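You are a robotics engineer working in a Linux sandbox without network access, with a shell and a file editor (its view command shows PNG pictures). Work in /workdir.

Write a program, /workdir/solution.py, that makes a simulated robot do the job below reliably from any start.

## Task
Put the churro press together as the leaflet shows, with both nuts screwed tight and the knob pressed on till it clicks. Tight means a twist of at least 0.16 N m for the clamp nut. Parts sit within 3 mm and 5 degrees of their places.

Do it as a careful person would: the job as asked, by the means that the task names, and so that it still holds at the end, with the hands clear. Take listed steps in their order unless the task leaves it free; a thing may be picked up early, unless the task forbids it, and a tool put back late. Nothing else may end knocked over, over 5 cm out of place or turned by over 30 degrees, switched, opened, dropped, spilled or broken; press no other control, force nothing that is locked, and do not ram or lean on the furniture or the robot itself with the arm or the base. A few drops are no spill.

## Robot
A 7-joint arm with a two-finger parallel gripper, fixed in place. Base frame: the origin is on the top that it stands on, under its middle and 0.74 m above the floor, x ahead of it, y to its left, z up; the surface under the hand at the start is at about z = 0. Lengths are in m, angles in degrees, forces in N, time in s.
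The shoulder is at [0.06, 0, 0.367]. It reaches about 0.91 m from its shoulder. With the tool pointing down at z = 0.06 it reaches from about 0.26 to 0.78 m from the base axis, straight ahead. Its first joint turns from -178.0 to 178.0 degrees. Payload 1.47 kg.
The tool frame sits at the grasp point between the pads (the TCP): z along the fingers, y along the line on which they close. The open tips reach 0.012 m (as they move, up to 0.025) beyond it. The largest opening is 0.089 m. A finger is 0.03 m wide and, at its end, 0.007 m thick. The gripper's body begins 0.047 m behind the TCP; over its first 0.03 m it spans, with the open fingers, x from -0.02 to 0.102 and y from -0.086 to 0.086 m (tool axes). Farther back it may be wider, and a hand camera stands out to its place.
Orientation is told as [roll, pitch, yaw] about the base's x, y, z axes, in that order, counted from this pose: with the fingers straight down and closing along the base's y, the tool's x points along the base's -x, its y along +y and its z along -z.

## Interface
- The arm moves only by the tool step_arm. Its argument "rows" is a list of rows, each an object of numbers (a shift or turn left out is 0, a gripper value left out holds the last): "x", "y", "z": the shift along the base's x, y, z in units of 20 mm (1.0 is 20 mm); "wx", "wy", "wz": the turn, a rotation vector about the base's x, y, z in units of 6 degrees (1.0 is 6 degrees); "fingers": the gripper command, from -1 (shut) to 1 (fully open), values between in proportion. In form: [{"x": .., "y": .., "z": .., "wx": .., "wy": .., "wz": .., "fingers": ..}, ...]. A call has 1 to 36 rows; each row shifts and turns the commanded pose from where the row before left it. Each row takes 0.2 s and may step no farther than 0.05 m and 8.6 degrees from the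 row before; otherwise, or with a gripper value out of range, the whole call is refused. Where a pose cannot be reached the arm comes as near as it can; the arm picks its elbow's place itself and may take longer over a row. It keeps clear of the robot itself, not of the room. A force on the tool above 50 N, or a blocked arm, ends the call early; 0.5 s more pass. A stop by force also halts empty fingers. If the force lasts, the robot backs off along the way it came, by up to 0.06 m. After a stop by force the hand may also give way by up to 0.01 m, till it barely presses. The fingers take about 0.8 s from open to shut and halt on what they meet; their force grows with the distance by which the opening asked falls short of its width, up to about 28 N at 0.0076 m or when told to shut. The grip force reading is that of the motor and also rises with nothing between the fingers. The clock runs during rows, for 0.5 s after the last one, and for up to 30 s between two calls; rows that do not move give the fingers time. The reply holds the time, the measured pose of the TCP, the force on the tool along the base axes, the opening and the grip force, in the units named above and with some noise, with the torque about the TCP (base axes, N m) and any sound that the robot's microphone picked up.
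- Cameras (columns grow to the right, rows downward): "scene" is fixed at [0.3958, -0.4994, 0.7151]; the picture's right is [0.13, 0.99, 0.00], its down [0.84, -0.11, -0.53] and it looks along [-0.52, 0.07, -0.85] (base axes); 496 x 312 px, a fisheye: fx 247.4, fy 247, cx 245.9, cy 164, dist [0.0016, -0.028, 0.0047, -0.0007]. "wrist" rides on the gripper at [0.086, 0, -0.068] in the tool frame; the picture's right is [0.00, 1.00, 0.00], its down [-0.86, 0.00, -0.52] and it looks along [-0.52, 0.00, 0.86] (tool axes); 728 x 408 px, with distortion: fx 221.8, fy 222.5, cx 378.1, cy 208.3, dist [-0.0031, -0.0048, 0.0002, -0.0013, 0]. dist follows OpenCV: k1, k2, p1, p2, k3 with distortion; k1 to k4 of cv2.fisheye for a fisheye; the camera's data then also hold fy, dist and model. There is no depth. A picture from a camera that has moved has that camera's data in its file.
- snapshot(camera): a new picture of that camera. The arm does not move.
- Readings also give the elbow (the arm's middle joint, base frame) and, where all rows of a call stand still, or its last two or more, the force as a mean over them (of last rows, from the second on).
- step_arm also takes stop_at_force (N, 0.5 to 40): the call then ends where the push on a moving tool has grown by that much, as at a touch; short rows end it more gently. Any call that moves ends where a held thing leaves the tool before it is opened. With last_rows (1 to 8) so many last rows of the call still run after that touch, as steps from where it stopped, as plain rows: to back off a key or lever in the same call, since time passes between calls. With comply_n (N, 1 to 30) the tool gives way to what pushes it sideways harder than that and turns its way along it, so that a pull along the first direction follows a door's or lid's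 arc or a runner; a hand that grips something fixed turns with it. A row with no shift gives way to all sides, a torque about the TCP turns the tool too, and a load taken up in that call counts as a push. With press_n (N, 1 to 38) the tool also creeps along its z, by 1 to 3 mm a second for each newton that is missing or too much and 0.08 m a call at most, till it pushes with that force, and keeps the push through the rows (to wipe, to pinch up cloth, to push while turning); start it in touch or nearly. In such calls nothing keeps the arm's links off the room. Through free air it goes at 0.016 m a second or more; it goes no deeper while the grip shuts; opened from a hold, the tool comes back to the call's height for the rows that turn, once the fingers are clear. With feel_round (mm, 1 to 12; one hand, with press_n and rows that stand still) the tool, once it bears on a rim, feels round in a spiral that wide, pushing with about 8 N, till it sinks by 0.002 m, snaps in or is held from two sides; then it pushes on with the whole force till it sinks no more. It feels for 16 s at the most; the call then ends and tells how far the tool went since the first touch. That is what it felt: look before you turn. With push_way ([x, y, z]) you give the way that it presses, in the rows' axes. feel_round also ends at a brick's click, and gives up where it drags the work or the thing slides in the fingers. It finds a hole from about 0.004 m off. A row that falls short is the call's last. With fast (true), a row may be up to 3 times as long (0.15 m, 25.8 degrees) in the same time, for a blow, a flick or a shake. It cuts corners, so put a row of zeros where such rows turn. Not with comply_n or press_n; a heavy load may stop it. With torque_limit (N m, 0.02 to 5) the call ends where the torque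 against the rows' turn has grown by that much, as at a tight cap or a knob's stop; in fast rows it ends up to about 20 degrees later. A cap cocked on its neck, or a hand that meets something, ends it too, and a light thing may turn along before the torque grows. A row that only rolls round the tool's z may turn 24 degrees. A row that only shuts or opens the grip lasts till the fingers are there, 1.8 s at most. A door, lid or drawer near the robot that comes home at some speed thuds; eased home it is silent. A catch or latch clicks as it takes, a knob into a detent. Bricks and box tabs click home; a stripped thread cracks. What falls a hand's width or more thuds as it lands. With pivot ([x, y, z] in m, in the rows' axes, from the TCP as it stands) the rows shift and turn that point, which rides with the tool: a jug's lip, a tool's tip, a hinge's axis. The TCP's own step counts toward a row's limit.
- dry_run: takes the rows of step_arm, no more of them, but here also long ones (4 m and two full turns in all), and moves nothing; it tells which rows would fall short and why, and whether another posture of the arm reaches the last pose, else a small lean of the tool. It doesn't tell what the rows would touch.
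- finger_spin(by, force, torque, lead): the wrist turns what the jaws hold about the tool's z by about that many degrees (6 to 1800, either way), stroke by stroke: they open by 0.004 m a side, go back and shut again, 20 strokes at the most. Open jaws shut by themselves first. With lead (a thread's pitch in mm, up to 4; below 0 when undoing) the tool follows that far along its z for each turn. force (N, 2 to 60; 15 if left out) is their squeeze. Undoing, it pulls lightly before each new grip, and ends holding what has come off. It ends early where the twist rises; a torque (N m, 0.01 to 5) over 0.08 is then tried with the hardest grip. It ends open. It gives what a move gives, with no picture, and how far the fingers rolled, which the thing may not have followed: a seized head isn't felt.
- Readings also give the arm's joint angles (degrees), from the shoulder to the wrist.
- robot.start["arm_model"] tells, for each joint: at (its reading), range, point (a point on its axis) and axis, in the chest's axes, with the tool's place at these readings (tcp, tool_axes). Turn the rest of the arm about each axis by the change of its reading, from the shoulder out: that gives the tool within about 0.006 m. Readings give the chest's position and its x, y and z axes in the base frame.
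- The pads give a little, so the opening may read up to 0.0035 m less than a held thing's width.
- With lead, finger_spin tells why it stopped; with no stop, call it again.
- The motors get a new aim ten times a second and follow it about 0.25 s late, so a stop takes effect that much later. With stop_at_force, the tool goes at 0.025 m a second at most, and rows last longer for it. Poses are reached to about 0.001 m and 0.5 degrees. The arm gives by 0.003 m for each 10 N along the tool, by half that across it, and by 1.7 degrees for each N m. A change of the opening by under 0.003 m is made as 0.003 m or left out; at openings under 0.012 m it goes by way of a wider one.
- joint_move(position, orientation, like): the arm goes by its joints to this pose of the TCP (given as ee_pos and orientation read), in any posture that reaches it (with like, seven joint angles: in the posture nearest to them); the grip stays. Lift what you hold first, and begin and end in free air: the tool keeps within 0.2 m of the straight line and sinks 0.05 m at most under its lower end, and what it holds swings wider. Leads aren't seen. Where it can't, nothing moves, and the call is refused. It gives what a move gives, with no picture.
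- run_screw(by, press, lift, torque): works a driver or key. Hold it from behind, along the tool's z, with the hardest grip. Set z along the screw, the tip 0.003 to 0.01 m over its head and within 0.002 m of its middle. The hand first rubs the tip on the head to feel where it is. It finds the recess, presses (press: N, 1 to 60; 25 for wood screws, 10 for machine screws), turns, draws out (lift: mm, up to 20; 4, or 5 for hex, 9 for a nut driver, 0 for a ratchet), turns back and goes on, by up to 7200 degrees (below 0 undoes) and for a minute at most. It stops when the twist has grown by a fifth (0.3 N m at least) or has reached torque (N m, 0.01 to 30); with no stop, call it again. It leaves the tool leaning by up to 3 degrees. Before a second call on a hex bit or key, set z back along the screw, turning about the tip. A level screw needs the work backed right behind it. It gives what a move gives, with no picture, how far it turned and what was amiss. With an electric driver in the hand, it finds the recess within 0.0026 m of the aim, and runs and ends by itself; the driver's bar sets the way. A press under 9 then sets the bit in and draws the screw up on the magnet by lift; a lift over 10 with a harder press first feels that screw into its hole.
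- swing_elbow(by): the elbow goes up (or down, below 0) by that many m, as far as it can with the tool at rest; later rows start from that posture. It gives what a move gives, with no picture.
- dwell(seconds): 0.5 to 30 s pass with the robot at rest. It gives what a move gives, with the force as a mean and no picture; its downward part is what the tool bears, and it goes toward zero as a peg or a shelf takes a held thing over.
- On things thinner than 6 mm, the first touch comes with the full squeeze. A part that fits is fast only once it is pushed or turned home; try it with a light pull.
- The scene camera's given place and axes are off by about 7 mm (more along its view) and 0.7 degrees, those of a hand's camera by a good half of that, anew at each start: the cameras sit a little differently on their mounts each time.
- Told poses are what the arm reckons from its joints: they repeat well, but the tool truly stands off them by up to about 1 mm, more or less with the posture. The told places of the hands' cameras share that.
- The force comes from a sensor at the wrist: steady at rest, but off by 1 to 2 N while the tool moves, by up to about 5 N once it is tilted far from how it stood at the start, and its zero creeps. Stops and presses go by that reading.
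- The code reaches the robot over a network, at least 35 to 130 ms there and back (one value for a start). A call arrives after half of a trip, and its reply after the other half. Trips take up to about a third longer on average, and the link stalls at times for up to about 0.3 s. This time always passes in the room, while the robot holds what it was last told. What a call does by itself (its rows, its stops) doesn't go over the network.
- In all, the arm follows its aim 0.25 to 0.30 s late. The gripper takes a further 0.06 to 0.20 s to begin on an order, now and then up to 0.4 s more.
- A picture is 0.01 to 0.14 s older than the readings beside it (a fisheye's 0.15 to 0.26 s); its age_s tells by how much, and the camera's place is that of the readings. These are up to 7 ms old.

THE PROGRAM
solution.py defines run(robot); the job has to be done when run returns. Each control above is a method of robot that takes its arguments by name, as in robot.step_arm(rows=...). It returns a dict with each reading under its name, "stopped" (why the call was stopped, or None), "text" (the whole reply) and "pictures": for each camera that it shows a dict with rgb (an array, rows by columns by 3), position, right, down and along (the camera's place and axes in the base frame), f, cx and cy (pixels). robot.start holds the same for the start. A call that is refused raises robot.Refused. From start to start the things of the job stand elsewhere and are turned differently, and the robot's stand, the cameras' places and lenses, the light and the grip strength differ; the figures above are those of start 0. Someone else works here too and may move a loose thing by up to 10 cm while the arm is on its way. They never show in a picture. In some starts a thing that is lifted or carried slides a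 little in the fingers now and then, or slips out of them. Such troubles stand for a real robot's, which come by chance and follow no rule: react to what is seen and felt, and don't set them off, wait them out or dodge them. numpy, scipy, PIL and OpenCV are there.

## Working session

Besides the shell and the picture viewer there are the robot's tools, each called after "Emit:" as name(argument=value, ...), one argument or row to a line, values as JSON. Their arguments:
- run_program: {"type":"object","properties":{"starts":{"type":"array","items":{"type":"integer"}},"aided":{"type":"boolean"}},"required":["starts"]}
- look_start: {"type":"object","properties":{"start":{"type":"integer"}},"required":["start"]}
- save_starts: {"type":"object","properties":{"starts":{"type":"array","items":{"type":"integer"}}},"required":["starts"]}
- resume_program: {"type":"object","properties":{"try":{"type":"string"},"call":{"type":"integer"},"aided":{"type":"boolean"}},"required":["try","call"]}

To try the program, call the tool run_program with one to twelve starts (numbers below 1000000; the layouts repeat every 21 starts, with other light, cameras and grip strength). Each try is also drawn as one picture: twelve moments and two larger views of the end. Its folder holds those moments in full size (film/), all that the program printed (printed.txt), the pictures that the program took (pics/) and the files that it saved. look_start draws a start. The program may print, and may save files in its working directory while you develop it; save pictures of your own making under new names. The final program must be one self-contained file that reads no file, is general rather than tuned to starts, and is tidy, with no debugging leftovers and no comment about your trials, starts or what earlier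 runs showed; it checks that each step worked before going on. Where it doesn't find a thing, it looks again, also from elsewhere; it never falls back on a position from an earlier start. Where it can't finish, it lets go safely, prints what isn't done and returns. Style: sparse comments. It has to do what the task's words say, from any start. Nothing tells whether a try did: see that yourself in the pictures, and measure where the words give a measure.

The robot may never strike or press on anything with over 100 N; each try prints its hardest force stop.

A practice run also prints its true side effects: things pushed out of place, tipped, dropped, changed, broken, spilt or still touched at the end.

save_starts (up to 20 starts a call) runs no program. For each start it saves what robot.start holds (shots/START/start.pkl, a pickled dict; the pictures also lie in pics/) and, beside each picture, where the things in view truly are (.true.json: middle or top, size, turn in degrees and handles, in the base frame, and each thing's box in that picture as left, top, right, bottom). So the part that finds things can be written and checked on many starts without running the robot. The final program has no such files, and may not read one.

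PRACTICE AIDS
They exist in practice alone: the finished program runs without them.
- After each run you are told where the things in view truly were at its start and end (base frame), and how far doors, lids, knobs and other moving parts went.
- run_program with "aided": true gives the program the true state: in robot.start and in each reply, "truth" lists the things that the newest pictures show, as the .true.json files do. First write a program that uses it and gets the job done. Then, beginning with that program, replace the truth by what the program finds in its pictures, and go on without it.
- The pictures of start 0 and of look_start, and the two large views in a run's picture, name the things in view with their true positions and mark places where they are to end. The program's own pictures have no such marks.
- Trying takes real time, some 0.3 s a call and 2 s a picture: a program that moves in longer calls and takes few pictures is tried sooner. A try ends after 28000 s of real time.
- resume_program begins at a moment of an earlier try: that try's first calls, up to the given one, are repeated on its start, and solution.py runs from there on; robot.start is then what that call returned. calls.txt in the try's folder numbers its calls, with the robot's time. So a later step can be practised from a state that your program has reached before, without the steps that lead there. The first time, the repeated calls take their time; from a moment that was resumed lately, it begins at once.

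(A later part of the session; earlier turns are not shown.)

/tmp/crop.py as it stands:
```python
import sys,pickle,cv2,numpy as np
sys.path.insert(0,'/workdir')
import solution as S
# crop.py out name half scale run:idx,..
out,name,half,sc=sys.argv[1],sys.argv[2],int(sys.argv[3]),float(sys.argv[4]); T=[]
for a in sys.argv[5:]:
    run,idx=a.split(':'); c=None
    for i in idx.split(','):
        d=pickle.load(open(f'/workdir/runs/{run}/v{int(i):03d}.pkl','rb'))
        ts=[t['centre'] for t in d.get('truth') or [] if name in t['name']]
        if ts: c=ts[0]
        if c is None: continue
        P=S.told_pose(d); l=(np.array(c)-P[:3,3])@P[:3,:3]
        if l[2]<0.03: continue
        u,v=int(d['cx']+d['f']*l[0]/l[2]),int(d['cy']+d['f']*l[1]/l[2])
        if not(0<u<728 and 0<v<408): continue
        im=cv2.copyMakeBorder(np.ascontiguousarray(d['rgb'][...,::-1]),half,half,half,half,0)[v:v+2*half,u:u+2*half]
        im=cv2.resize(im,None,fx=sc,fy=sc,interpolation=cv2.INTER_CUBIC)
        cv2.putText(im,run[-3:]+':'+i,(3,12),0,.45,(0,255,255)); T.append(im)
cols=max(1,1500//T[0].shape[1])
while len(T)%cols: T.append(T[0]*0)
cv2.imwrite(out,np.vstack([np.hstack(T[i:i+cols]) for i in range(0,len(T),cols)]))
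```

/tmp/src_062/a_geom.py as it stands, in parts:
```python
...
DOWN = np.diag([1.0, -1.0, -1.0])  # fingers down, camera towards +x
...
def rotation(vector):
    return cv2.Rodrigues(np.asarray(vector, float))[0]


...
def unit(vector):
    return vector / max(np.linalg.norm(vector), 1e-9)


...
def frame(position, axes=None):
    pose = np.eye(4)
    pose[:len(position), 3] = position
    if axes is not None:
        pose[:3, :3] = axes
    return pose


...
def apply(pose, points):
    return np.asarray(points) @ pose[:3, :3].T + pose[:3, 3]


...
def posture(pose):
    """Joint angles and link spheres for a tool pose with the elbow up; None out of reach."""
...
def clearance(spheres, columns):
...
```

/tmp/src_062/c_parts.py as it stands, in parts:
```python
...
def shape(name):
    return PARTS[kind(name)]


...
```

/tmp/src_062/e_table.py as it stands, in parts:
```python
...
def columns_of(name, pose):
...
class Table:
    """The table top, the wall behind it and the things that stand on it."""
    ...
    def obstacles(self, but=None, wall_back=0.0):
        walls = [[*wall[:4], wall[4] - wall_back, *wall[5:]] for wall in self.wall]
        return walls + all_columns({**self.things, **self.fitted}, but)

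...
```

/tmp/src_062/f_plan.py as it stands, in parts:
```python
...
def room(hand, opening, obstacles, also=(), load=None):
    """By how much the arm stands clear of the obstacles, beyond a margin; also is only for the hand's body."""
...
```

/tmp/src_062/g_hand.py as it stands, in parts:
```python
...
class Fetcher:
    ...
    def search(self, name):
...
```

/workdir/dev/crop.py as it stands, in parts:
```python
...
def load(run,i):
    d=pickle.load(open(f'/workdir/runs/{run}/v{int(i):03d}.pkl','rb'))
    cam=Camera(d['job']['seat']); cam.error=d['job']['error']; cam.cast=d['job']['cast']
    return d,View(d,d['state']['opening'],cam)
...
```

```bash
cd /workdir; L=runs/063_start422/log.txt; a=$(grep -n "> fit_part collar" $L | cut -d: -f1); sed -n "$a,\$p" $L | sed 's/ J \[.*\]$//; s/ M \[[^]]*\]//' | cut -c1-150 | head -230
```

```text
> fit_part collar
> take collar
> hover_over collar ()
   #393 dry every row is in reach
   #394 step_ 9 t 963.9 [0.6371, 0.0, 0.2794] [0.2, 0.0, 179.9] F [-0.8, 0.0, -0.2] op 0.0595 0.0 J [-5, 23, 6, 95, -3, 62, 2] 
   #395 picture v072
   #396 step_ 1 t 965.2 [0.637, -0.0001, 0.2797] [0.2, 0.1, 179.9] F [-0.8, -0.2, -0.2] op 0.0395 0.0 J [-5, 23, 6, 95, -3, 62, 2] 
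   #397 step_ 6 6 t 973.7 [0.6379, -0.0002, 0.0869] [0.2, 0.1, 179.9] F [-0.3, 0.0, 0.1] op 0.0395 0.1 J [-4, 40, 5, 102, -5, 38, 4] 
   #398 picture v073
> locate (v72 v73) collar
  fit <638.3 -1.4 0.0 h-0.0 t0.0> inhand <0.4 0.4 86.5 h179.8 t179.8> 0.93
  fit <638.3 -1.4 0.0 h-0.0 t0.0> inhand <0.4 0.4 86.5 h179.8 t179.8> 0.93
< locate <638.3 -1.4 0.0 h-0.0 t0.0>
< hover_over (<638.3 -1.4 26.8 h-180.0 t180.0> ((0 0) -9.604e-17 0.028 0.002 0.012 True) True)
> close_on collar (<638.3 -1.4 26.8 h-180.0 t180.0> ((0 0) -9.604e-17 0.028 0.002 0.012 True) True)
   #399 step_ 1 t 974.7 [0.6383, -0.0014, 0.0721] [0.2, 0.1, 179.9] F [-0.6, -0.1, 0.2] op 0.0395 0.0 J [-4, 42, 4, 101, -5, 36, 4] 
   #400 step_ 13 4 t 977.9 [0.6416, -0.0012, 0.0301] [-0.1, 0.2, 179.9] F [-0.6, -0.1, 0.3] op 0.0395 0.1
   #401 step_ 2 t 979.0 [0.6344, -0.0016, 0.0831] [-0.1, -0.2, -179.7] F [-0.6, 0.0, 0.0] op 0.0395 0.1
< close_on False <-0.9 0.2 26.5 h139.8 t179.8>
> follow_stand
   #402 step_ 5 t 980.6 [0.6347, -0.0019, 0.1325] [-0.1, -0.2, -179.6] F [-0.7, -0.3, -0.1] op 0.0395 0.0 J [-5, 35, 5, 102, -4, 43, 2] 
   #403 step_ 9 t 983.0 [0.6346, -0.0018, 0.4206] [-0.1, -0.2, -179.6] F [-0.6, 0.1, 0.0] op 0.0395 0.0 J [-5, 20, 6, 75, -2, 85, 1] 
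   #404 step_ 1 t 984.4 [0.6347, -0.0018, 0.4205] [-0.1, -0.2, -179.6] F [-0.7, 0.0, 0.2] op 0.0889 0.1 J [-5, 20, 6, 75, -2, 85, 1] 
   #405 step_ 13 t 987.6 [0.5028, -0.0452, 0.31] [0.0, -0.3, 87.4] F [-0.4, 0.2, 0.2] op 0.0889 0.0 J [-4, -4, -1, 124, 0, 60, 86] 
   #406 step_ 2 6 t 988.6 [0.5031, -0.0451, 0.3101] [0.0, -0.3, 87.5] F [-0.5, 0.1, 0.4] op 0.0889 0.0 J [-4, -4, -1, 124, 0, 60, 86] 
   #407 picture v074
   #408 step_ 14 t 992.1 [0.5028, -0.0445, 0.3093] [0.1, -0.3, -172.3] F [-0.5, -0.2, 0.2] op 0.0889 0.1 J [-2, -3, -4, 124, 0, 60, -13] 
   #409 step_ 2 6 t 993.1 [0.5028, -0.0445, 0.3093] [0.1, -0.3, -172.4] F [-0.4, -0.1, 0.3] op 0.0889 0.0 J [-2, -3, -4, 124, 0, 60, -13] 
   #410 picture v075
   #411 step_ 12 t 996.2 [0.5028, -0.0441, 0.3096] [0.1, -0.3, -92.3] F [-0.3, -0.2, 0.3] op 0.0889 0.0 J [0, -4, -6, 124, -1, 60, -93] 
   #412 step_ 2 6 t 997.2 [0.5028, -0.0442, 0.3096] [0.1, -0.3, -92.4] F [-0.6, -0.1, 0.3] op 0.0889 0.1 J [0, -4, -6, 124, -1, 60, -93] 
   #413 picture v076
< follow_stand None
> hover_over collar (<638.3 -1.4 26.8 h-180.0 t180.0>)
   #414 dry every row is in reach
   #415 step_ 14 t 1001.6 [0.6483, -0.0021, 0.2799] [0.0, -10.0, 179.7] F [-0.6, 0.1, 0.2] op 0.0889 0.0 J [7, 34, -10, 76, 6, 80, -3] 
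   #416 picture v077
   #417 step_ 1 t 1003.4 [0.6478, -0.0012, 0.28] [0.0, -10.0, 179.8] F [-0.3, -0.1, 0.0] op 0.0395 0.0 J [7, 34, -10, 76, 6, 80, -3] 
   #418 step_ 6 6 t 1011.9 [0.6475, -0.0013, 0.0881] [0.0, -10.0, 179.8] F [-0.6, 0.0, 0.4] op 0.0395 0.1 J [6, 48, -8, 85, 7, 57, -4] 
   #419 picture v078
> locate (v77 v78) collar
  fit <638.6 -1.5 0.0 h-0.0 t0.0> inhand <6.6 -0.4 87.3 h179.7 t170.0> 0.98
  fit <638.6 -1.5 0.0 h-0.0 t0.0> inhand <6.6 -0.4 87.3 h179.7 t170.0> 1.00
< locate <638.6 -1.5 0.0 h-0.0 t0.0>
< hover_over (<637.7 -1.5 29.0 h179.9 t170.0> ((0 0) -0.002452 0.028 0.002 0.012 True) False)
> close_on collar (<637.7 -1.5 29.0 h179.9 t170.0> ((0 0) -0.002452 0.028 0.002 0.012 True) False)
   #420 step_ 1 t 1012.8 [0.646, -0.0016, 0.0734] [0.0, -9.9, 179.7] F [-0.4, 0.2, 0.6] op 0.0395 0.0 J [6, 50, -8, 86, 8, 55, -4] 
   #421 step_ 13 4 t 1016.0 [0.6376, -0.0017, 0.0285] [0.0, -9.9, 179.8] F [-0.4, 0.1, 0.6] op 0.0395 0.1 J [6, 54, -7, 87, 8, 50, -5] 
   #422 step_ 1 t 1017.2 [0.6373, -0.0016, 0.0283] [-0.1, -10.2, 179.8] F [-0.4, 0.2, 0.3] op 0.0265 27.7 J [6, 54, -7, 86, 8, 50, -5] 
   #423 picture v079
  fit <638.7 -2.1 -0.0 h-0.0 t0.0> inhand <6.5 0.2 26.9 h179.8 t169.8> 0.98
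   #424 step_ 5 t 1018.8 [0.6367, -0.0017, 0.0738] [-0.1, -10.2, 179.8] F [-0.5, 0.0, 0.2] op 0.0265 27.7 J [6, 48, -8, 88, 7, 54, -4] 
< close_on True <6.5 0.2 26.9 h179.8 t169.8>
> set_down
> spot_for_held 0
   #425 dry every row is in reach
   #426 dry every row is in reach
< spot_for_held (<698.4 0.1 27.6 h-180.0 t169.8> ((<637.7 -1.5 74.0 h179.9 t170.0> <637.7 -1.5 100.0 h179.9 t170.0> <637.7 -1.
   #427 step_ 7 t 1021.1 [0.698, 0.0004, 0.0997] [-0.1, -10.4, -179.7] F [-0.4, 0.1, 0.1] op 0.0265 27.4 J [4, 59, -7, 64, 7, 68, -3] 
   #428 step_ 2 4 t 1023.6 [0.6983, 0.0001, 0.0521] [-0.1, -10.4, -179.8] F [-0.5, 0.0, 0.5] op 0.0265 27.5 J [4, 64, -7, 62, 7, 64, -3] 
   #429 step_ 7 2 t 1025.6 [0.698, -0.0, 0.0335] [-0.1, -10.4, -179.7] F [-0.5, 0.3, 0.4] op 0.0265 27.9 J [4, 66, -7, 62, 7, 63, -3] 
   #430 step_ 13 1.5 t 1028.2 [0.6982, 0.0003, 0.0283] [-0.1, -10.4, -179.7] F [-0.6, 0.0, 1.0] op 0.0265 27.8
   #431 step_ 1 t 1029.4 [0.6982, 0.0002, 0.0282] [-0.1, -10.4, -179.7] F [-0.3, 0.0, 0.1] op 0.04 0.1 J [4, 67, -6, 61, 7, 63, -3] 
   #432 dwell 0.5 t 1030.5 [0.6982, 0.0003, 0.0283] [-0.1, -10.4, -179.7] F [-0.3, 0.1, 0.2] op 0.04 0.1 J [4, 67, -6, 61, 7, 63, -3] 
   #433 step_ 4 t 1031.9 [0.709, 0.0, 0.0876] [-0.1, -10.4, -179.8] F [-0.4, 0.0, -0.1] op 0.04 0.1 J [4, 63, -7, 58, 6, 70, -3] 
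< set_down None
> hover_over collar (<638.3 -1.4 26.8 h-180.0 t180.0>)
   #434 dry every row is in reach
   #435 step_ 8 t 1034.6 [0.6994, 0.0007, 0.2799] [0.1, -0.1, 179.9] F [0.0, 0.2, 0.2] op 0.04 0.0 J [5, 36, -8, 74, 5, 70, -2] 
   #436 picture v080
   #437 step_ 1 t 1035.5 [0.6994, 0.0005, 0.2795] [0.1, -0.1, 179.8] F [-0.3, 0.3, 0.4] op 0.04 0.1 J [5, 36, -8, 74, 5, 70, -2] 
   #438 step_ 6 6 t 1044.0 [0.6995, 0.0002, 0.087] [0.1, -0.1, 179.8] F [-0.2, 0.1, 0.3] op 0.04 0.1 J [4, 51, -6, 82, 6, 47, -3] 
   #439 picture v081
> locate (v80 v81) collar
  fit <699.5 -0.4 0.0 h0.5 t0.0> inhand <0.2 0.3 86.2 h179.3 t179.9> 0.95
  fit <699.5 -0.4 0.0 h0.5 t0.0> inhand <0.2 0.3 86.2 h179.3 t179.9> 0.95
< locate <699.5 -0.4 0.0 h0.5 t0.0>
< hover_over (<699.5 -0.4 26.8 h-180.0 t180.0> ((0 0) -0.008935 0.028 0.002 0.012 True) True)
> close_on collar (<699.5 -0.4 26.8 h-180.0 t180.0> ((0 0) -0.008935 0.028 0.002 0.012 True) True)
   #440 step_ 1 t 1045.1 [0.699, -0.0002, 0.0719] [0.1, -0.1, 179.8] F [-0.2, -0.1, 0.3] op 0.04 0.1 J [4, 53, -6, 82, 6, 46, -3] 
   #441 step_ 13 4 t 1048.3 [0.6998, -0.0004, 0.0267] [0.1, -0.1, 179.8] F [-0.4, 0.0, 0.2] op 0.04 0.0 J [4, 58, -5, 80, 6, 42, -3] 
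   #442 step_ 1 t 1049.5 [0.6996, -0.0, 0.0264] [-0.2, 0.0, 179.9] F [0.0, 0.2, 0.4] op 0.0265 27.9 J [4, 58, -5, 80, 7, 42, -4] 
   #443 picture v082
  fit <699.6 -0.6 0.2 h0.5 t0.0> inhand <0.3 0.0 25.7 h179.3 t179.9> 0.93
   #444 step_ 5 t 1051.2 [0.6991, -0.0009, 0.0717] [-0.2, 0.0, 179.9] F [-0.5, 0.2, -0.1] op 0.0265 27.9 J [4, 53, -5, 82, 6, 46, -4] 
< close_on True <0.3 0.0 25.7 h179.3 t179.9>
< take None
> put_in collar
> turn_for collar
< turn_for 3.752
   #445 dry every row is in reach
   #446 step_ 14 t 1054.8 [0.5814, -0.0321, 0.2809] [-0.2, -0.1, 175.5] F [0.0, 0.0, 0.3] op 0.0265 27.5 J [6, 13, -11, 109, 3, 58, -1] 
   #447 step_ 9 t 1057.2 [0.5014, -0.045, 0.3292] [-0.5, 0.1, 171.9] F [-0.2, 0.3, 0.3] op 0.0265 27.6 J [6, -5, -11, 122, 0, 63, 3] 
   #448 step_ 2 6 t 1058.8 [0.5014, -0.0451, 0.3099] [-0.5, 0.1, 171.9] F [-0.3, -0.2, 0.3] op 0.0265 27.4 J [6, -4, -11, 124, 0, 60, 2] 
> check_held
   #449 picture v083
  fit <699.6 -0.6 0.2 h0.5 t0.1> inhand <0.3 0.0 25.6 h179.3 t179.8> 0.93
  fit <501.6 -45.8 287.6 h-7.4 t0.4> inhand <0.3 0.1 21.6 h179.3 t179.8> 0.88
  fit <501.8 -45.8 287.7 h-7.4 t0.4> inhand <0.5 0.1 21.6 h179.3 t179.8> 0.88
< check_held True <0.3 0.1 21.7 h179.3 t179.9>
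   #450 step_ 5 t 1060.6 [0.5019, -0.0452, 0.293] [-0.5, 0.1, 171.9] F [-0.3, 0.0, 0.3] op 0.0265 27.3 J [6, -3, -12, 126, 0, 57, 2] 
> lower <502.1 -44.9 232.0 h-7.2 t0.0> 0.26 0.232
   #451 step_ 24 2.5 t 1064.8 [0.5017, -0.0446, 0.2571] [0.0, -0.1, 172.4] F [-0.2, 0.1, 1.0] op 0.0265 27.6
< lower None <501.9 -44.7 235.4 h-6.9 t0.2>
> check_held
   #452 picture v084
  fit <501.6 -45.8 287.6 h-7.4 t0.4> inhand <0.3 0.1 21.7 h179.3 t179.9> 0.90
  fit <501.7 -45.5 234.6 h-6.9 t0.2> inhand <0.3 0.1 21.8 h179.3 t179.9> 0.63
  fit <494.2 -44.4 237.3 h-6.9 t1.0> inhand <-7.3 0.1 19.2 h179.3 t179.0> 0.49
< check_held False <0.3 0.1 21.7 h179.3 t179.9>
> feel_round
   #453 step_ 2 3 3 t 1082.2 [0.5018, -0.0419, 0.2571] [0.3, 0.1, 171.0] F [-0.4, -1.6, 4.5] op 0.0265 27.4
< feel_round None
> check_held
   #454 picture v085
  fit <501.6 -45.8 287.6 h-7.4 t0.4> inhand <0.3 0.1 21.7 h179.3 t179.9> 0.90
  fit <502.2 -42.3 234.8 h-8.3 t0.5> inhand <0.3 0.0 21.8 h179.3 t179.9> 0.79
  fit <502.3 -42.3 235.1 h-8.3 t0.7> inhand <0.5 0.0 21.5 h179.3 t179.4> 0.79
< check_held False <0.3 0.1 21.7 h179.3 t179.9>
   #455 step_ 2 t 1083.4 [0.502, -0.041, 0.2588] [0.3, 0.0, 172.1] F [-0.1, -0.4, 0.1] op 0.0265 27.2 J [5, 0, -10, 129, 0, 51, 3] 
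   #456 step_ 1 t 1084.2 [0.5026, -0.0411, 0.2578] [-0.6, -0.1, 173.4] F [0.0, -0.7, 0.2] op 0.0265 27.2 J [5, 0, -11, 129, 1, 51, 0] 
> lower <502.1 -42.2 0.0 h-7.2 t0.0> 0.26 0.232
   #457 step_ 8 2.5 t 1085.2 [0.5027, -0.0413, 0.2573] [-0.5, 0.0, 173.5] F [0.4, -0.6, 0.9] op 0.0265 27.3
< lower None <503.0 -41.2 235.6 h-5.8 t0.4>
> check_held
   #458 picture v086
< check_held False <0.3 0.1 21.7 h179.3 t179.9>
> feel_round
   #459 step_ 2 3 3 t 1102.5 [0.5031, -0.0432, 0.2569] [0.2, -0.2, 170.6] F [-0.4, -0.9, 3.2] op 0.0265 27.0
< feel_round None
> check_held
   #460 picture v087
  fit <501.6 -45.8 287.6 h-7.4 t0.4> inhand <0.3 0.1 21.7 h179.3 t179.9> 0.90
  fit <503.5 -43.9 234.8 h-8.8 t0.4> inhand <0.3 0.1 21.8 h179.3 t179.9> 0.71
  fit <503.4 -43.9 234.7 h-8.8 t0.4> inhand <0.3 0.1 21.9 h179.3 t179.9> 0.71
< check_held False <0.3 0.1 21.7 h179.3 t179.9>
   #461 step_ 2 t 1103.7 [0.5034, -0.0417, 0.2589] [-0.3, -0.1, 171.9] F [-0.5, -0.1, 0.0] op 0.0265 27.4 J [5, 0, -10, 128, 0, 51, 2] 
   #462 step_ 1 t 1104.5 [0.5034, -0.0421, 0.2579] [-0.3, -0.1, 173.4] F [-0.4, -0.3, 0.4] op 0.0265 26.7 J [5, 0, -10, 128, 0, 51, 1] 
> lower <503.3 -43.4 0.0 h-7.2 t0.0> 0.26 0.232
   #463 step_ 8 2.5 t 1105.6 [0.5038, -0.0422, 0.257] [-0.3, -0.1, 173.4] F [-0.5, 0.2, 0.7] op 0.0265 27.3
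< lower None <504.0 -42.2 235.3 h-5.9 t0.2>
> check_held
   #464 picture v088
  fit <501.6 -45.8 287.6 h-7.4 t0.4> inhand <0.3 0.1 21.7 h179.3 t179.9> 0.90
  fit <504.1 -42.7 234.5 h-6.0 t0.2> inhand <0.3 0.1 21.9 h179.3 t179.9> 0.76
  fit <504.0 -42.7 234.3 h-6.0 t0.1> inhand <0.1 0.1 22.1 h179.3 t179.8> 0.76
< check_held False <0.3 0.1 21.7 h179.3 t179.9>
> feel_round
   #465 step_ 2 3 3 t 1122.9 [0.503, -0.0471, 0.2571] [-0.6, 0.0, 172.5] F [0.9, 0.8, 2.8] op 0.0265 26.9
< feel_round None
> check_held
   #466 picture v089
< check_held False <0.3 0.1 21.7 h179.3 t179.9>
   #467 step_ 2 t 1124.0 [0.5024, -0.0471, 0.2593] [-0.6, -0.2, 172.4] F [0.1, 0.5, 0.0] op 0.0265 27.4 J [4, 0, -10, 128, 1, 52, 1] 
   #468 step_ 1 t 1124.8 [0.5023, -0.0467, 0.258] [0.1, 0.1, 171.9] F [0.2, 0.4, 0.1] op 0.0265 27.1 J [4, 0, -10, 129, 0, 51, 2] 
> lower <503.3 -47.0 0.0 h-7.2 t0.0> 0.26 0.232
   #469 step_ 8 2.5 t 1125.9 [0.5029, -0.0467, 0.2569] [0.1, 0.1, 171.9] F [-0.3, 0.0, 0.5] op 0.0265 27.0
< lower None <503.2 -46.9 235.2 h-7.4 t0.2>
> check_held
   #470 picture v090
< check_held False <0.3 0.1 21.7 h179.3 t179.9>
> feel_round
   #471 step_ 2 3 3 t 1143.2 [0.5017, -0.0461, 0.2569] [-0.3, 0.3, 171.0] F [0.2, -0.7, 4.5] op 0.0265 27.2
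< feel_round None
> check_held
   #472 picture v091
  fit <501.6 -45.8 287.6 h-7.4 t0.4> inhand <0.3 0.1 21.7 h179.3 t179.9> 0.90
  fit <501.7 -46.5 234.7 h-8.4 t0.3> inhand <0.3 0.1 21.8 h179.3 t179.9> 0.79
  fit <501.6 -46.5 234.6 h-8.4 t0.2> inhand <0.1 0.1 21.9 h179.3 t179.5> 0.79
< check_held False <0.3 0.1 21.7 h179.3 t179.9>
   #473 step_ 2 t 1144.3 [0.5012, -0.045, 0.2585] [-0.2, 0.2, 171.8] F [-0.1, 0.3, 0.2] op 0.0265 27.5 J [4, 0, -10, 129, 0, 51, 2] 
   #474 step_ 1 t 1145.1 [0.5008, -0.045, 0.2571] [-0.1, -0.3, 173.1] F [-0.2, 0.2, 0.7] op 0.0265 26.9 J [4, 0, -10, 129, 0, 51, 1] 
> lower <502.1 -46.1 0.0 h-7.2 t0.0> 0.26 0.232
   #475 step_ 8 2.5 t 1146.2 [0.502, -0.0453, 0.2571] [-0.1, -0.3, 173.1] F [-0.4, 0.1, 0.9] op 0.0265 27.3
< lower None <502.2 -45.4 235.4 h-6.2 t0.3>
> check_held
   #476 picture v092
< check_held False <0.3 0.1 21.7 h179.3 t179.9>
> feel_round
   #477 step_ 2 3 3 t 1163.5 [0.505, -0.043, 0.257] [0.1, -0.8, 174.2] F [-2.1, 0.7, 4.4] op 0.0265 27.2
< feel_round None
> check_held
   #478 picture v093
  fit <501.6 -45.8 287.6 h-7.4 t0.4> inhand <0.3 0.1 21.7 h179.3 t179.9> 0.90
  fit <505.1 -43.5 234.4 h-5.2 t0.9> inhand <0.3 0.1 21.9 h179.3 t179.9> 0.78
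  fit <504.6 -43.4 234.0 h-5.2 t1.4> inhand <-0.2 0.0 22.2 h179.3 t179.3> 0.79
< check_held False <0.3 0.1 21.7 h179.3 t179.9>
   #479 step_ 2 t 1164.6 [0.5049, -0.0434, 0.2586] [0.1, -0.8, 173.2] F [-0.5, 0.1, -0.2] op 0.0265 27.5 J [4, 1, -9, 127, 0, 52, 1] 
   #480 step_ 1 t 1165.4 [0.505, -0.0433, 0.2573] [-0.3, 0.2, 171.1] F [-0.6, -0.1, 0.0] op 0.0265 27.1 J [3, 1, -9, 128, 0, 51, 3] 
> lower <505.0 -43.1 0.0 h-7.2 t0.0> 0.26 0.232
   #481 step_ 8 2.5 t 1166.5 [0.5051, -0.0435, 0.2571] [-0.3, 0.2, 171.1] F [-0.4, -0.2, 0.5] op 0.0265 27.4
< lower None <505.5 -43.5 235.4 h-8.2 t0.2>
> check_held
   #482 picture v094
< check_held False <0.3 0.1 21.7 h179.3 t179.9>
> feel_round
   #483 step_ 2 3 3 t 1183.8 [0.5023, -0.0419, 0.2572] [0.1, 0.1, 169.3] F [-1.5, -1.3, 4.2] op 0.0265 27.3
< feel_round None
> check_held
   #484 picture v095
  fit <501.6 -45.8 287.6 h-7.4 t0.4> inhand <0.3 0.1 21.7 h179.3 t179.9> 0.90
  fit <502.5 -42.7 234.5 h-10.1 t0.2> inhand <0.2 0.0 21.9 h179.3 t179.9> 0.71
  fit <502.5 -42.8 234.4 h-10.1 t0.4> inhand <0.2 0.0 22.0 h179.3 t179.7> 0.74
< check_held False <0.3 0.1 21.7 h179.3 t179.9>
   #485 step_ 2 t 1185.0 [0.5025, -0.0403, 0.2588] [0.0, 0.1, 170.3] F [-0.2, -0.2, -0.2] op 0.0265 27.0 J [3, 0, -8, 129, 0, 51, 4] 
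   #486 step_ 1 t 1185.8 [0.5026, -0.0405, 0.258] [-0.2, 0.2, 173.2] F [-0.1, -0.5, 0.2] op 0.0265 27.5 J [3, 0, -8, 129, 0, 51, 1] 
> lower <502.6 -42.1 0.0 h-7.2 t0.0> 0.26 0.232
   #487 step_ 8 2.5 t 1186.8 [0.5026, -0.0411, 0.2574] [-0.2, 0.2, 173.1] F [-0.3, -0.4, 0.5] op 0.0265 27.3
< lower None <502.9 -41.2 235.7 h-6.2 t0.2>
> check_held
   #488 picture v096
  fit <501.6 -45.8 287.6 h-7.4 t0.4> inhand <0.3 0.1 21.7 h179.3 t179.9> 0.90
  fit <502.9 -41.6 234.8 h-6.3 t0.1> inhand <0.3 0.1 21.7 h179.3 t179.9> 0.71
  fit <503.0 -41.6 234.9 h-6.3 t0.2> inhand <0.3 0.0 21.6 h179.3 t179.6> 0.71
< check_held False <0.3 0.1 21.7 h179.3 t179.9>
> feel_round
   #489 step_ 2 3 3 t 1204.1 [0.5006, -0.0456, 0.2573] [-0.6, 0.3, 171.4] F [0.8, -0.5, 3.0] op 0.0265 27.1
< feel_round None
> check_held
   #490 picture v097
< check_held False <0.3 0.1 21.7 h179.3 t179.9>
   #491 step_ 2 t 1205.2 [0.5002, -0.0446, 0.2589] [-0.5, 0.2, 171.9] F [-0.1, 0.2, 0.1] op 0.0265 27.1 J [2, 0, -8, 129, 1, 51, 2] 
   #492 step_ 1 t 1206.0 [0.5004, -0.0446, 0.2575] [0.0, 0.0, 172.4] F [-0.3, 0.1, 0.1] op 0.0265 27.1 J [3, 0, -8, 129, 0, 51, 2] 
> lower <501.0 -45.5 0.0 h-7.2 t0.0> 0.26 0.232
   #493 step_ 8 2.5 t 1207.0 [0.5008, -0.0446, 0.257] [-0.1, 0.0, 172.4] F [-0.3, 0.4, 0.6] op 0.0265 27.3
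< lower None <501.1 -44.7 235.3 h-6.9 t0.1>
> check_held
   #494 picture v098
  fit <501.6 -45.8 287.6 h-7.4 t0.4> inhand <0.3 0.1 21.7 h179.3 t179.9> 0.90
  fit <500.9 -45.4 234.6 h-7.0 t0.1> inhand <0.3 0.1 21.8 h179.3 t179.9> 0.68
```

```bash
cd /workdir; L=runs/063_start422/log.txt; grep -n "#400 \|#401 " $L | cut -c1-600; grep -n "! insert\|! put_in\|> mend" $L; a=$(grep -n "> mend collar" $L | cut -d: -f1); sed -n "$a,\$p" $L | sed 's/ J \[.*\]$//; s/ M \[[^]]*\]//' | grep -v "picture\|  fit" | cut -c1-140 | head -120; cat > /tmp/slides.py <<'E'
import glob,re,collections
C=collections.defaultdict(list)
for log in sorted(glob.glob('/workdir/runs/0[456]*/log.txt')):
    name=None; z=None; lowered=False
    for l in open(log):
        if l.startswith('> put_in'): name=l.split(None,2)[2].strip(); lowered=False
        if l.startswith('> lower'): lowered=True
        if m:=re.match(r'< close_on True <(\S+) (\S+) (\S+)',l): z=float(m[3])
        if m:=re.match(r'< check_held True <(\S+) (\S+) (\S+)',l):
            C[name,lowered].append(round(float(m[3])-z,1)); z=float(m[3])
for k,v in sorted(C.items()): print(k,len(v),'up:',[x for x in v if x<-1])
E
python3 /tmp/slides.py
```

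```text
728:   #400 step_ 13 4 t 977.9 [0.6416, -0.0012, 0.0301] [-0.1, 0.2, 179.9] F [-0.6, -0.1, 0.3] M [0.03, -0.1, 0.01] op 0.0395 0.1 J [-4, 48, 4, 99, -5, 33, 3] ['the forearm leant on something, up to 11 N']
729:   #401 step_ 2 t 979.0 [0.6344, -0.0016, 0.0831] [-0.1, -0.2, -179.7] F [-0.6, 0.0, 0.0] M [0.03, -0.13, 0.01] op 0.0395 0.1 J [-4, 41, 5, 102, -5, 38, 3] ['the forearm leant on something, up to 11 N']
1051:! put_in Failed the collar does not go in
1052:> mend collar
> mend collar
   #535 dwell 1 t 1349.5 [0.5051, -0.0447, 0.2575] [0.0, 0.0, 171.1] F [-0.2, 0.4, 0.0] op 0.0265 27.3 J [1, 1, -6, 128, 0, 51, 3] 
> put_away
   #536 step_ 8 6 t 1351.8 [0.505, -0.0449, 0.2936] [0.0, 0.0, 171.1] F [-0.3, 0.0, -0.1] op 0.0265 27.2 J [1, -2, -6, 125, 0, 57, 3] 
> set_down
> spot_for_held 0.3
   #537 dry every row is in reach
< spot_for_held (<422.3 -168.9 24.8 h151.8 t179.9> ((<505.1 -44.7 330.0 h171.1 t180.0> <488.1 -79.7 330.0 h166.3 t180.0> <468.
   #538 step_ 6 t 1353.8 [0.4219, -0.1689, 0.3292] [0.2, -0.2, 151.6] F [0.0, 0.3, 0.2] op 0.0265 26.6 J [-9, -14, -15, 130, -4, 63, 7] 
   #539 joint t 1354.9 [0.4219, -0.1687, 0.3303] [0.2, -0.2, 151.7] F [0.0, 0.4, -0.1] op 0.0265 27.2 J [-23, -13, -2, 130, -1, 63, 4] 
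   #540 step_ 7 4 t 1366.7 [0.4226, -0.1685, 0.0501] [-0.3, -0.1, 151.7] F [-0.1, 0.2, 0.3] op 0.0265 26.3 J [-25, 24, 0, 142, 1, 14, 2] 
   #541 step_ 7 2 t 1368.7 [0.4225, -0.1688, 0.0313] [-0.3, -0.1, 151.7] F [0.0, 0.0, 0.0] op 0.0265 26.7 J [-25, 28, 0, 141, 1, 11, 2] 
   #542 step_ 13 1.5 t 1371.4 [0.4228, -0.1687, 0.0252] [-0.3, -0.1, 151.7] F [0.1, -0.1, 0.7] op 0.0265 26.8
   #543 step_ 1 t 1372.6 [0.4228, -0.1687, 0.0252] [-0.3, -0.1, 151.7] F [0.2, 0.1, 0.4] op 0.0395 0.1 J [-25, 29, 0, 141, 1, 10, 2] 
   #544 dwell 0.5 t 1373.6 [0.4228, -0.1687, 0.0252] [-0.3, -0.1, 151.7] F [0.1, 0.1, 0.3] op 0.0395 0.2 J [-25, 29, 0, 141, 1, 10, 2] 
   #545 step_ 4 t 1375.0 [0.4219, -0.1686, 0.0851] [-0.3, -0.1, 151.7] F [0.0, 0.2, -0.3] op 0.0395 0.1 J [-25, 18, 0, 143, 1, 19, 2] 
< set_down None
< put_away None
> follow_stand
   #546 step_ 5 t 1376.6 [0.4221, -0.1691, 0.1353] [-0.3, -0.1, 151.7] F [0.3, 0.2, -0.1] op 0.0395 0.1 J [-24, 9, -1, 144, 1, 28, 2] 
   #547 step_ 9 t 1379.0 [0.4224, -0.1693, 0.4203] [0.2, 0.4, 151.7] F [0.1, -0.1, -0.1] op 0.0395 0.1 J [-24, -16, -1, 118, -1, 77, 4] 
   #548 step_ 1 t 1380.4 [0.4224, -0.1693, 0.4202] [0.2, 0.4, 151.7] F [0.2, -0.2, 0.1] op 0.0889 0.2 J [-24, -16, -1, 118, -1, 77, 4] 
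   #549 step_ 10 t 1383.0 [0.503, -0.0446, 0.3102] [0.1, 0.3, 88.1] F [-0.3, -0.4, 0.3] op 0.0889 0.1 J [-20, -4, 14, 124, 1, 60, 86] 
   #550 joint t 1384.1 [0.5029, -0.0448, 0.3102] [0.1, 0.2, 87.7] F [0.2, 0.1, 0.1] op 0.0889 0.0 J [-6, -4, 0, 124, 0, 60, 87] 
   #551 step_ 2 6 t 1385.1 [0.5029, -0.0449, 0.3103] [0.1, 0.2, 87.7] F [0.2, -0.2, 0.0] op 0.0889 0.1 J [-6, -4, 0, 124, 0, 60, 87] 
   #553 step_ 14 t 1388.6 [0.503, -0.0445, 0.3097] [0.1, -0.2, -172.3] F [0.1, 0.0, 0.3] op 0.0889 0.0 J [-3, -3, -3, 124, 0, 60, -13] 
   #554 step_ 2 6 t 1389.6 [0.5031, -0.0445, 0.3097] [0.1, -0.2, -172.3] F [0.0, -0.1, 0.3] op 0.0889 0.0 J [-3, -3, -3, 124, 0, 60, -13] 
   #556 step_ 12 t 1392.7 [0.5031, -0.0442, 0.31] [0.1, -0.2, -92.3] F [0.2, -0.1, 0.4] op 0.0889 0.0 J [-1, -4, -5, 124, -1, 60, -93] 
   #557 step_ 2 6 t 1393.7 [0.503, -0.0442, 0.3101] [0.1, -0.2, -92.4] F [0.2, -0.4, 0.1] op 0.0889 0.1 J [-1, -4, -5, 124, -1, 60, -93] 
< follow_stand None
< mend False
> take collar
> hover_over collar ()
   #559 dry every row is in reach
   #560 step_ 14 t 1398.2 [0.4293, -0.1614, 0.2822] [-0.2, -0.1, 162.6] F [0.4, -0.2, 0.0] op 0.0889 0.1 J [-14, -10, -9, 135, -2, 55, -5] 
   #561 step_ 2 t 1399.2 [0.4229, -0.1684, 0.2801] [-0.1, -0.1, 155.1] F [0.3, 0.0, -0.1] op 0.0889 0.0 J [-15, -10, -9, 136, -2, 54, 1] 
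   #563 step_ 1 t 1400.7 [0.423, -0.1684, 0.28] [-0.1, -0.1, 155.2] F [0.0, -0.1, 0.1] op 0.0395 0.0 J [-15, -10, -9, 136, -2, 54, 1] 
   #564 step_ 6 6 t 1409.2 [0.4229, -0.1687, 0.0873] [-0.1, 0.0, 155.2] F [0.2, -0.3, 0.2] op 0.0395 0.1 J [-17, 17, -7, 143, 7, 20, -5] 
> locate (v115 v116) collar
< locate <423.5 -169.3 0.0 h-27.6 t0.0>
< hover_over (<423.5 -169.3 26.8 h155.1 t180.0> ((0 0) 0.04713 0.028 0.002 0.012 True) True)
> close_on collar (<423.5 -169.3 26.8 h155.1 t180.0> ((0 0) 0.04713 0.028 0.002 0.012 True) True)
   #566 step_ 1 t 1410.1 [0.4235, -0.1692, 0.0722] [-0.1, -0.1, 155.2] F [0.1, -0.5, 0.4] op 0.0395 0.0 J [-17, 20, -6, 143, 8, 17, -6] 
   #567 step_ 13 4 t 1413.3 [0.4236, -0.169, 0.0266] [-0.1, 0.0, 155.2] F [0.3, -0.2, 0.1] op 0.0395 0.1 J [-20, 29, -4, 140, 10, 10, -8] 
   #568 step_ 1 t 1414.5 [0.4236, -0.169, 0.0266] [-0.1, 0.0, 155.2] F [0.5, -0.3, 0.4] op 0.0268 27.5 J [-20, 29, -4, 140, 10, 10, -8] 
   #570 step_ 5 t 1416.2 [0.4227, -0.1687, 0.0714] [-0.1, -0.1, 155.2] F [0.1, -0.2, -0.2] op 0.0268 28.1 J [-17, 20, -6, 143, 8, 17, -6] 
< close_on True <0.1 0.1 25.9 h-177.2 t179.9>
< take None
> put_in collar
> turn_for collar
< turn_for 3.752
   #571 dry every row is in reach
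   #572 step_ 14 t 1420.0 [0.4675, -0.111, 0.3122] [-0.1, 0.1, 165.1] F [0.2, -0.5, -0.2] op 0.0268 28.1 J [-9, -8, -6, 128, -1, 60, 0] 
   #573 step_ 6 t 1421.8 [0.5021, -0.0446, 0.3297] [0.0, 0.1, 175.5] F [0.2, -0.1, 0.2] op 0.0268 27.3 J [-4, -5, -1, 122, 0, 63, -1] 
   #574 step_ 2 t 1422.8 [0.5018, -0.0445, 0.3295] [-0.1, 0.2, 175.5] F [0.1, -0.4, 0.1] op 0.0268 27.9 J [-4, -5, -1, 122, 0, 63, -1] 
   #575 step_ 2 6 t 1424.3 [0.5021, -0.0447, 0.3107] [-0.1, 0.2, 175.5] F [0.3, -0.3, 0.1] op 0.0268 27.1 J [-4, -4, -1, 124, 0, 60, -1] 
> check_held
< check_held False <0.1 0.1 25.9 h-177.2 t179.9>
   #577 step_ 4 t 1425.8 [0.5022, -0.0445, 0.2977] [-0.1, 0.2, 175.5] F [-0.2, -0.1, -0.1] op 0.0268 27.8 J [-4, -3, -1, 126, 0, 57, -1] 
> lower <502.2 -44.8 232.0 h-7.2 t0.0> 0.26 0.232
   #578 step_ 24 2.5 t 1430.7 [0.5018, -0.0446, 0.2587] [-0.1, 0.1, 175.5] F [-0.1, -0.2, 0.9] op 0.0268 27.7
< lower None <501.9 -44.7 232.8 h-7.3 t0.1>
> check_held
< check_held False <0.1 0.1 25.9 h-177.2 t179.9>
   #580 step_ 1 t 1431.6 [0.5018, -0.0446, 0.2587] [-0.1, 0.2, 175.5] F [0.0, -0.2, 0.7] op 0.0268 28.0 J [-4, 0, -1, 129, 0, 51, -1] 
> ease [0.0007 0.    ]
   #581 step_ 2 2.5 t 1432.5 [0.5018, -0.0446, 0.2587] [-0.1, 0.2, 175.5] F [0.2, -0.2, 0.7] op 0.0268 27.7 J [-4, 0, -1, 129, 0, 51, -1] 
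< ease True
   #582 step_ 1 t 1433.8 [0.5028, -0.045, 0.2588] [-0.3, -0.3, 175.5] F [-0.1, -0.3, -0.1] op 0.04 0.1 J [-5, 0, -1, 128, 0, 52, -2] 
< put_in None
   #583 step_ 3 t 1434.9 [0.5024, -0.0447, 0.2792] [-0.3, -0.3, 175.5] F [0.1, -0.4, -0.1] op 0.04 0.0 J [-4, -1, -1, 127, 0, 55, -2] 
   #584 step_ 1 t 1436.1 [0.5025, -0.0447, 0.2793] [-0.3, -0.3, 175.5] F [0.1, -0.5, -0.1] op 0.0601 0.0 J [-4, -1, -1, 127, 0, 55, -2] 
   #585 step_ 2 t 1437.1 [0.5024, -0.0446, 0.3178] [-0.3, -0.2, 175.5] F [0.3, -0.3, 0.2] op 0.0601 0.2 J [-4, -4, -1, 123, 0, 61, -1] 
> verify collar v120
< verify True
< fit_part None
> fit_part knob
> take knob
> hover_over knob ()
   #587 dry every row is in reach
   #588 step_ 11 t 1440.2 [0.7899, -0.2881, 0.2788] [0.1, 29.5, 158.5] F [-0.1, -0.4, 0.1] op 0.0601 0.0 J [-18, 48, -6, 66, 7, 37, -3] 
   #590 step_ 1 t 1441.1 [0.7898, -0.2878, 0.2797] [0.1, 29.6, 158.5] F [0.3, -0.4, 0.3] op 0.0601 0.1 J [-18, 48, -6, 66, 7, 37, -3] 
   #591 step_ 6 6 t 1449.5 [0.7902, -0.2878, 0.0911] [0.1, 29.6, 158.5] F [0.0, -0.5, 0.4] op 0.0601 0.0 J [-19, 66, -4, 65, 8, 19, -4] 
> locate (v121 v122) knob
< locate <819.1 -300.3 0.0 h-0.0 t0.0>
< hover_over (<816.8 -299.4 39.2 h158.5 t150.0> ((0 0) -0.376 0.048 0.014 0.012 True) False)
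> close_on knob (<816.8 -299.4 39.2 h158.5 t150.0> ((0 0) -0.376 0.048 0.014 0.012 True) False)
   #593 step_ 1 t 1450.6 [0.7963, -0.291, 0.0782] [0.1, 29.5, 158.5] F [0.0, -0.4, -0.1] op 0.0601 0.1 J [-19, 70, -4, 61, 8, 20, -4] 
   #594 step_ 13 4 t 1453.8 [0.8167, -0.2995, 0.0396] [0.2, 29.9, 158.5] F [0.1, -0.4, 0.3] op 0.0601 0.0 J [-20, 85, -5, 38, 7, 27, -3] 
   #595 step_ 1 t 1454.9 [0.8166, -0.2994, 0.0393] [0.3, 30.4, 158.6] F [0.2, -0.5, 0.5] op 0.0476 28.2 J [-20, 85, -5, 40, 7, 25, -3] 
   #597 step_ 5 t 1456.6 [0.8159, -0.2993, 0.0838] [0.2, 30.0, 158.5] F [0.0, -0.2, -0.2] op 0.0476 27.9 J [-19, 76, -4, 48, 7, 26, -3] 
< close_on True <-17.6 0.2 35.0 h161.3 t149.6>
> set_down
> spot_for_held 0
   #598 dry every row is in reach
   #599 dry every row is in reach
< spot_for_held (<687.1 -229.8 39.1 h-159.6 t149.6> ((<816.8 -299.4 84.2 h158.5 t150.0> <816.8 -299.4 100.0 h158.5 t150.0> <81
   #600 step_ 14 t 1460.2 [0.6866, -0.2295, 0.1006] [0.4, 30.7, -159.5] F [-0.2, -0.4, 0.0] op 0.0476 27.7 J [-50, 52, 31, 99, 3, 14, -57] 
   #601 step_ 1 4 t 1462.2 [0.6869, -0.2295, 0.0644] [0.4, 30.7, -159.5] F [-0.1, -0.1, 0.1] op 0.0476 28.1 J [-50, 56, 30, 97, 2, 12, -58] 
   #602 step_ 7 2 t 1464.2 [0.6866, -0.23, 0.0458] [0.4, 30.7, -159.5] F [0.0, -0.1, 0.1] op 0.0476 28.3 J [-49, 59, 29, 96, 2, 10, -59] 
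   #603 step_ 13 1.5 t 1467.0 [0.6866, -0.2298, 0.0392] [0.4, 30.7, -159.5] F [0.1, 0.0, 0.6] op 0.0476 27.8
   #604 step_ 1 t 1468.0 [0.6866, -0.2298, 0.0391] [0.4, 30.7, -159.5] F [0.0, 0.1, 0.3] op 0.0601 0.1 J [-49, 60, 29, 96, 2, 10, -59] 
   #605 dwell 0.5 t 1469.1 [0.6866, -0.2298, 0.0391] [0.4, 30.7, -159.5] F [-0.1, -0.1, 0.3] op 0.0601 0.0 J [-49, 60, 29, 96, 2, 10, -59] 
   #606 step_ 4 t 1470.6 [0.658, -0.2404, 0.0913] [0.4, 30.7, -159.5] F [-0.2, -0.1, 0.1] op 0.0601 0.0 J [-56, 51, 33, 105, 2, 12, -60] 
< set_down None
> hover_over knob ()
   #607 step_ 5 t 1472.2 [0.6582, -0.2403, 0.1405] [0.5, 30.7, -159.5] F [-0.1, 0.1, 0.0] op 0.0601 0.1 J [-57, 44, 35, 106, 4, 16, -58] 
   #608 step_ 12 t 1475.2 [0.6576, -0.2398, 0.4199] [-0.1, 0.1, -159.7] F [-0.4, 0.0, 0.3] op 0.0601 0.0 J [-33, 45, 28, 39, -20, 99, -36] 
   #609 step_ 1 t 1476.4 [0.6573, -0.24, 0.42] [-0.1, 0.1, -159.7] F [0.2, 0.0, 0.2] op 0.0889 0.1 J [-33, 45, 28, 39, -20, 99, -36] 
   #610 joint t 1477.8 [0.6585, -0.24, 0.4204] [0.1, -0.1, -159.5] F [0.2, -0.3, 0.1] op 0.0889 0.0 J [-22, 44, 0, 38, 0, 98, -42] 
   #611 dry every row is in reach
   #612 step_ 7 t 1480.4 [0.6889, -0.2298, 0.2804] [0.1, -0.2, 160.0] F [0.3, -0.2, 0.1] op 0.0889 0.0 J [-17, 45, -6, 60, 4, 76, -2] 
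   #614 step_ 1 t 1481.9 [0.6894, -0.2289, 0.2803] [0.1, -0.1, 160.0] F [0.2, -0.2, 0.1] op 0.0601 0.0 J [-17, 45, -6, 60, 4, 76, -2] 
   #615 step_ 6 6 t 1490.0 [0.6894, -0.2291, 0.0977] [0.1, -0.1, 160.0] F [0.2, 0.0, 0.3] op 0.0601 0.1 J [-17, 56, -5, 70, 5, 54, -2] 
> locate (v124 v125) knob
< locate <689.8 -229.1 0.0 h41.9 t0.0>
< hover_over (<689.8 -229.1 37.1 h160.0 t180.0> ((0 0) -1.081 0.048 0.014 0.012 True) True)
> close_on knob (<689.8 -229.1 37.1 h160.0 t180.0> ((0 0) -1.081 0.048 0.014 0.012 True) True)
   #617 step_ 1 t 1491.1 [0.6898, -0.2293, 0.0823] [0.1, -0.2, 160.0] F [0.0, 0.4, 0.0] op 0.0601 0.1 J [-17, 58, -5, 70, 5, 53, -2] 
   #618 step_ 13 4 t 1494.3 [0.6898, -0.229, 0.0369] [0.2, 0.3, 160.0] F [0.1, -0.1, 0.3] op 0.0601 0.0 J [-17, 63, -4, 68, 5, 48, -2] 
('bar', False) 12 up: []
('bar', True) 35 up: [-1.6, -4.8, -2.9]
('barrel', False) 6 up: []
('collar', False) 1 up: [-4.0]
('collar', True) 3 up: [-2.7, -3.8]
('first nut', False) 3 up: [-3.9, -3.2, -3.6]
('first nut', True) 3 up: [-1.2]
('holder', False) 9 up: [-5.6, -4.4, -2.1, -3.0, -3.3]
('holder', True) 4 up: [-1.1]
('knob', False) 10 up: [-1.7, -2.5, -2.0, -1.1, -1.2]
('knob', True) 2 up: [-1.6, -1.4]
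('nozzle', False) 4 up: []
('pan', False) 12 up: [-1.6]
('pan', True) 3 up: [-2.7, -1.1]
('plate', False) 23 up: [-1.4]
('plate', True) 14 up: [-1.4, -1.1, -1.2]
('plunger', False) 13 up: [-1.4, -3.7, -1.2, -1.5, -1.6]
('ring', False) 4 up: [-5.0]
('second nut', False) 5 up: [-1.2, -2.6, -3.8, -1.6, -5.5]
('second nut', True) 2 up: [-1.1]
```

```bash
cd /workdir; cat > /tmp/lean.py <<'E'
import sys; sys.argv=sys.argv[:1]
exec(open('/workdir/dev/crop.py').read().split("if __name__")[0])
d,v=load('063_start422',73)
tb=Table(); tb.__dict__.update(d['job']['table'])
hand=frame([0.6383,-0.0014,0.0268],DOWN)
obs=tb.obstacles(but='collar')
print(room(hand,0.04,obs), posture(hand).joints.round(0))
sp=posture(hand).spheres
for name,pose in {**tb.things,**tb.fitted}.items():
    c=[clearance(sp[i:i+1],columns_of(name,pose)) for i in range(len(sp))]
    if min(c)<0.05: print(name,round(min(c),4),np.argmin(c),sp[np.argmin(c)].round(3))
print(sp.round(3))
E
python3 /tmp/lean.py; grep -h "leant on" runs/05[6-9]*/log.txt runs/06*/log.txt | wc -l; for f in runs/04[4-9]*/log.txt runs/05*/log.txt runs/06*/log.txt; do n=$(grep -c "leant on" $f); [ $n -gt 0 ] && echo "$f $n $(grep -m1 'leant on' $f | sed 's/ F \[.*J/ J/' | cut -c1-200)"; done
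```

```text
-0.0002632618530613723 [-0. 48.  0. 99.  0. 32. -0.]
stand 0.0193 3 [ 0.562 -0.041  0.274  0.04 ]
barrel 0.0247 3 [ 0.562 -0.041  0.274  0.04 ]
plunger 0.0177 3 [ 0.562 -0.041  0.274  0.04 ]
bar 0.0084 3 [ 0.562 -0.041  0.274  0.04 ]
first nut 0.0077 3 [ 0.562 -0.041  0.274  0.04 ]
[[ 0.314 -0.001  0.522  0.065]
 [ 0.638 -0.001  0.274  0.042]
 [ 0.6   -0.001  0.274  0.042]
 [ 0.562 -0.041  0.274  0.04 ]
 [ 0.562  0.039  0.274  0.04 ]
 [ 0.562 -0.001  0.274  0.04 ]
 [ 0.549 -0.001  0.295  0.046]
 [ 0.536 -0.001  0.316  0.052]
 [ 0.522 -0.001  0.337  0.052]
 [ 0.509 -0.001  0.358  0.052]
 [ 0.496 -0.001  0.379  0.052]
 [ 0.482 -0.001  0.4    0.052]
 [ 0.469 -0.001  0.422  0.052]
 [ 0.456 -0.001  0.443  0.052]
 [ 0.442 -0.001  0.464  0.052]
 [ 0.429 -0.001  0.485  0.052]
 [ 0.416 -0.001  0.506  0.052]
 [ 0.402 -0.001  0.527  0.052]
 [ 0.389 -0.001  0.548  0.052]]
27
runs/048_start254/log.txt 2    #432 step_ 13 4 t 1021.2 [0.6392, 0.0002, 0.0285] [-0.2, 0.0, -179.8] J [-4, 48, 4, 99, -5, 33, 3] ['the forearm leant on something, up to 9 N']
runs/056_start304/log.txt 9    #333 step_ 19 3 t 827.1 [0.3828, -0.0704, 0.0321] [0.4, 0.1, 179.8] J [-11, 23, -1, 155, 1, 2, -13] ['the forearm leant on something, up to 54 N', 'hardest press of base, trunk or arm so far: 52 N'
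runs/056_start305/log.txt 8    #418 step_ 19 3 t 708.7 [0.3399, 0.3298, 0.0487] [0.3, 1.4, -120.3] J [43, 28, 5, 136, -9, 15, -3] ['the wrist leant on something, up to 53 N', 'hardest press of base, trunk or arm so far: 44 N', '
runs/056_start310/log.txt 1    #1006 step_ 22 5 [0, 0, -1] 15 t 2377.7 [0.2823, -0.3917, 0.0566] [0.0, 1.5, 105.5] J [-67, 28, 5, 133, -9, 18, 21] ['the wrist leant on something, up to 56 N', 'hardest press of base, trunk or arm
runs/057_start321/log.txt 4    #165 step_ 19 3 t 289.3 [0.3521, 0.2072, 0.0475] [0.4, 1.1, -104.9] J [32, 21, 2, 151, -2, 7, -38] ['the wrist leant on something, up to 38 N', 'hardest press of base, trunk or arm so far: 31 N', '
runs/057_start322/log.txt 3    #193 step_ 13 4 t 355.3 [0.4327, 0.1114, 0.0498] [-0.1, 30.1, 155.1] J [0, 25, 19, 144, -113, 29, 151] ['the wrist leant on something, up to 13 N']
runs/063_start422/log.txt 2    #400 step_ 13 4 t 977.9 [0.6416, -0.0012, 0.0301] [-0.1, 0.2, 179.9] J [-4, 48, 4, 99, -5, 33, 3] ['the forearm leant on something, up to 11 N']
```

```bash
cd /workdir; cat > /tmp/lean.py <<'E'
import sys; sys.argv=sys.argv[:1]
exec(open('/workdir/dev/crop.py').read().split("if __name__")[0])
import re,glob,os,json
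st=pickle.load(open(sorted(glob.glob('/workdir/shots/*/start.pkl'))[0],'rb'))
am=st['arm_model']
def fk(J):
    T=np.eye(4); Ts=[]
    js=am['joints']
    for j,q in zip(js,J):
        p=np.array(j['point']); R=rotation(unit(np.array(j['axis']))*np.radians(q-j['at']))
        Ts.append((apply(T,p)+st['chest position'],T[:3,:3]@unit(np.array(j['axis']))))
        T=T@frame(p-R@p,R)
    return Ts,apply(T,am['tcp'])+st['chest position']
for log in sorted(glob.glob('/workdir/runs/0[2-6]*/log.txt')):
    last=None; prev=False
    for l in open(log):
        if m:=re.search(r'picture v(\d+)',l): last=int(m[1]); continue
        if 'leant on' in l and not prev:
            run=os.path.basename(os.path.dirname(log))
            try: d=pickle.load(open(f'/workdir/runs/{run}/v{last:03d}.pkl','rb')); tb=Table(); tb.__dict__.update(d['job']['table']); J=eval(re.search(r' J (\[.*?\])',l)[1])
            except Exception as e: continue
            Ts,tcp=fk(J)
            w,h=Ts[5]
            # wrist joint centre: foot of joint-5 axis on joint-6 axis
            p5,a5=Ts[4]; w=w+h*((p5-w)@h)
            pts=[]
            res=[]
            for name,pose in {**tb.things,**tb.fitted}.items():
                if name in ('leaflet',): continue
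                P=apply(pose,shape(name).points); P=P[P[:,2]>0.1]
                if not len(P): continue
                s=(P-w)@h; r=np.linalg.norm(P-w-np.outer(s,h),axis=1)
                dist=np.hypot(np.maximum(abs(s)-0.04,0),r); k=dist.argmin()
                res.append((round(dist[k],3),name,'along',round(s[k],3),'rad',round(r[k],3),'fore',round((P[k]-w)@a5,3)))
            print(run,re.search(r'the \w+ leant.*?N',l)[0],J,min(res) if res else None)
        if l.startswith('   #') and 'dry' not in l: prev='leant on' in l
E
python3 /tmp/lean.py
```

```text
Traceback (most recent call last):
  File "/tmp/lean.py", line 22, in <module>
    Ts,tcp=fk(J)
           ~~^^^
  File "/tmp/lean.py", line 8, in fk
    js=am['joints']
       ~~^^^^^^^^^^
KeyError: 'joints'
```

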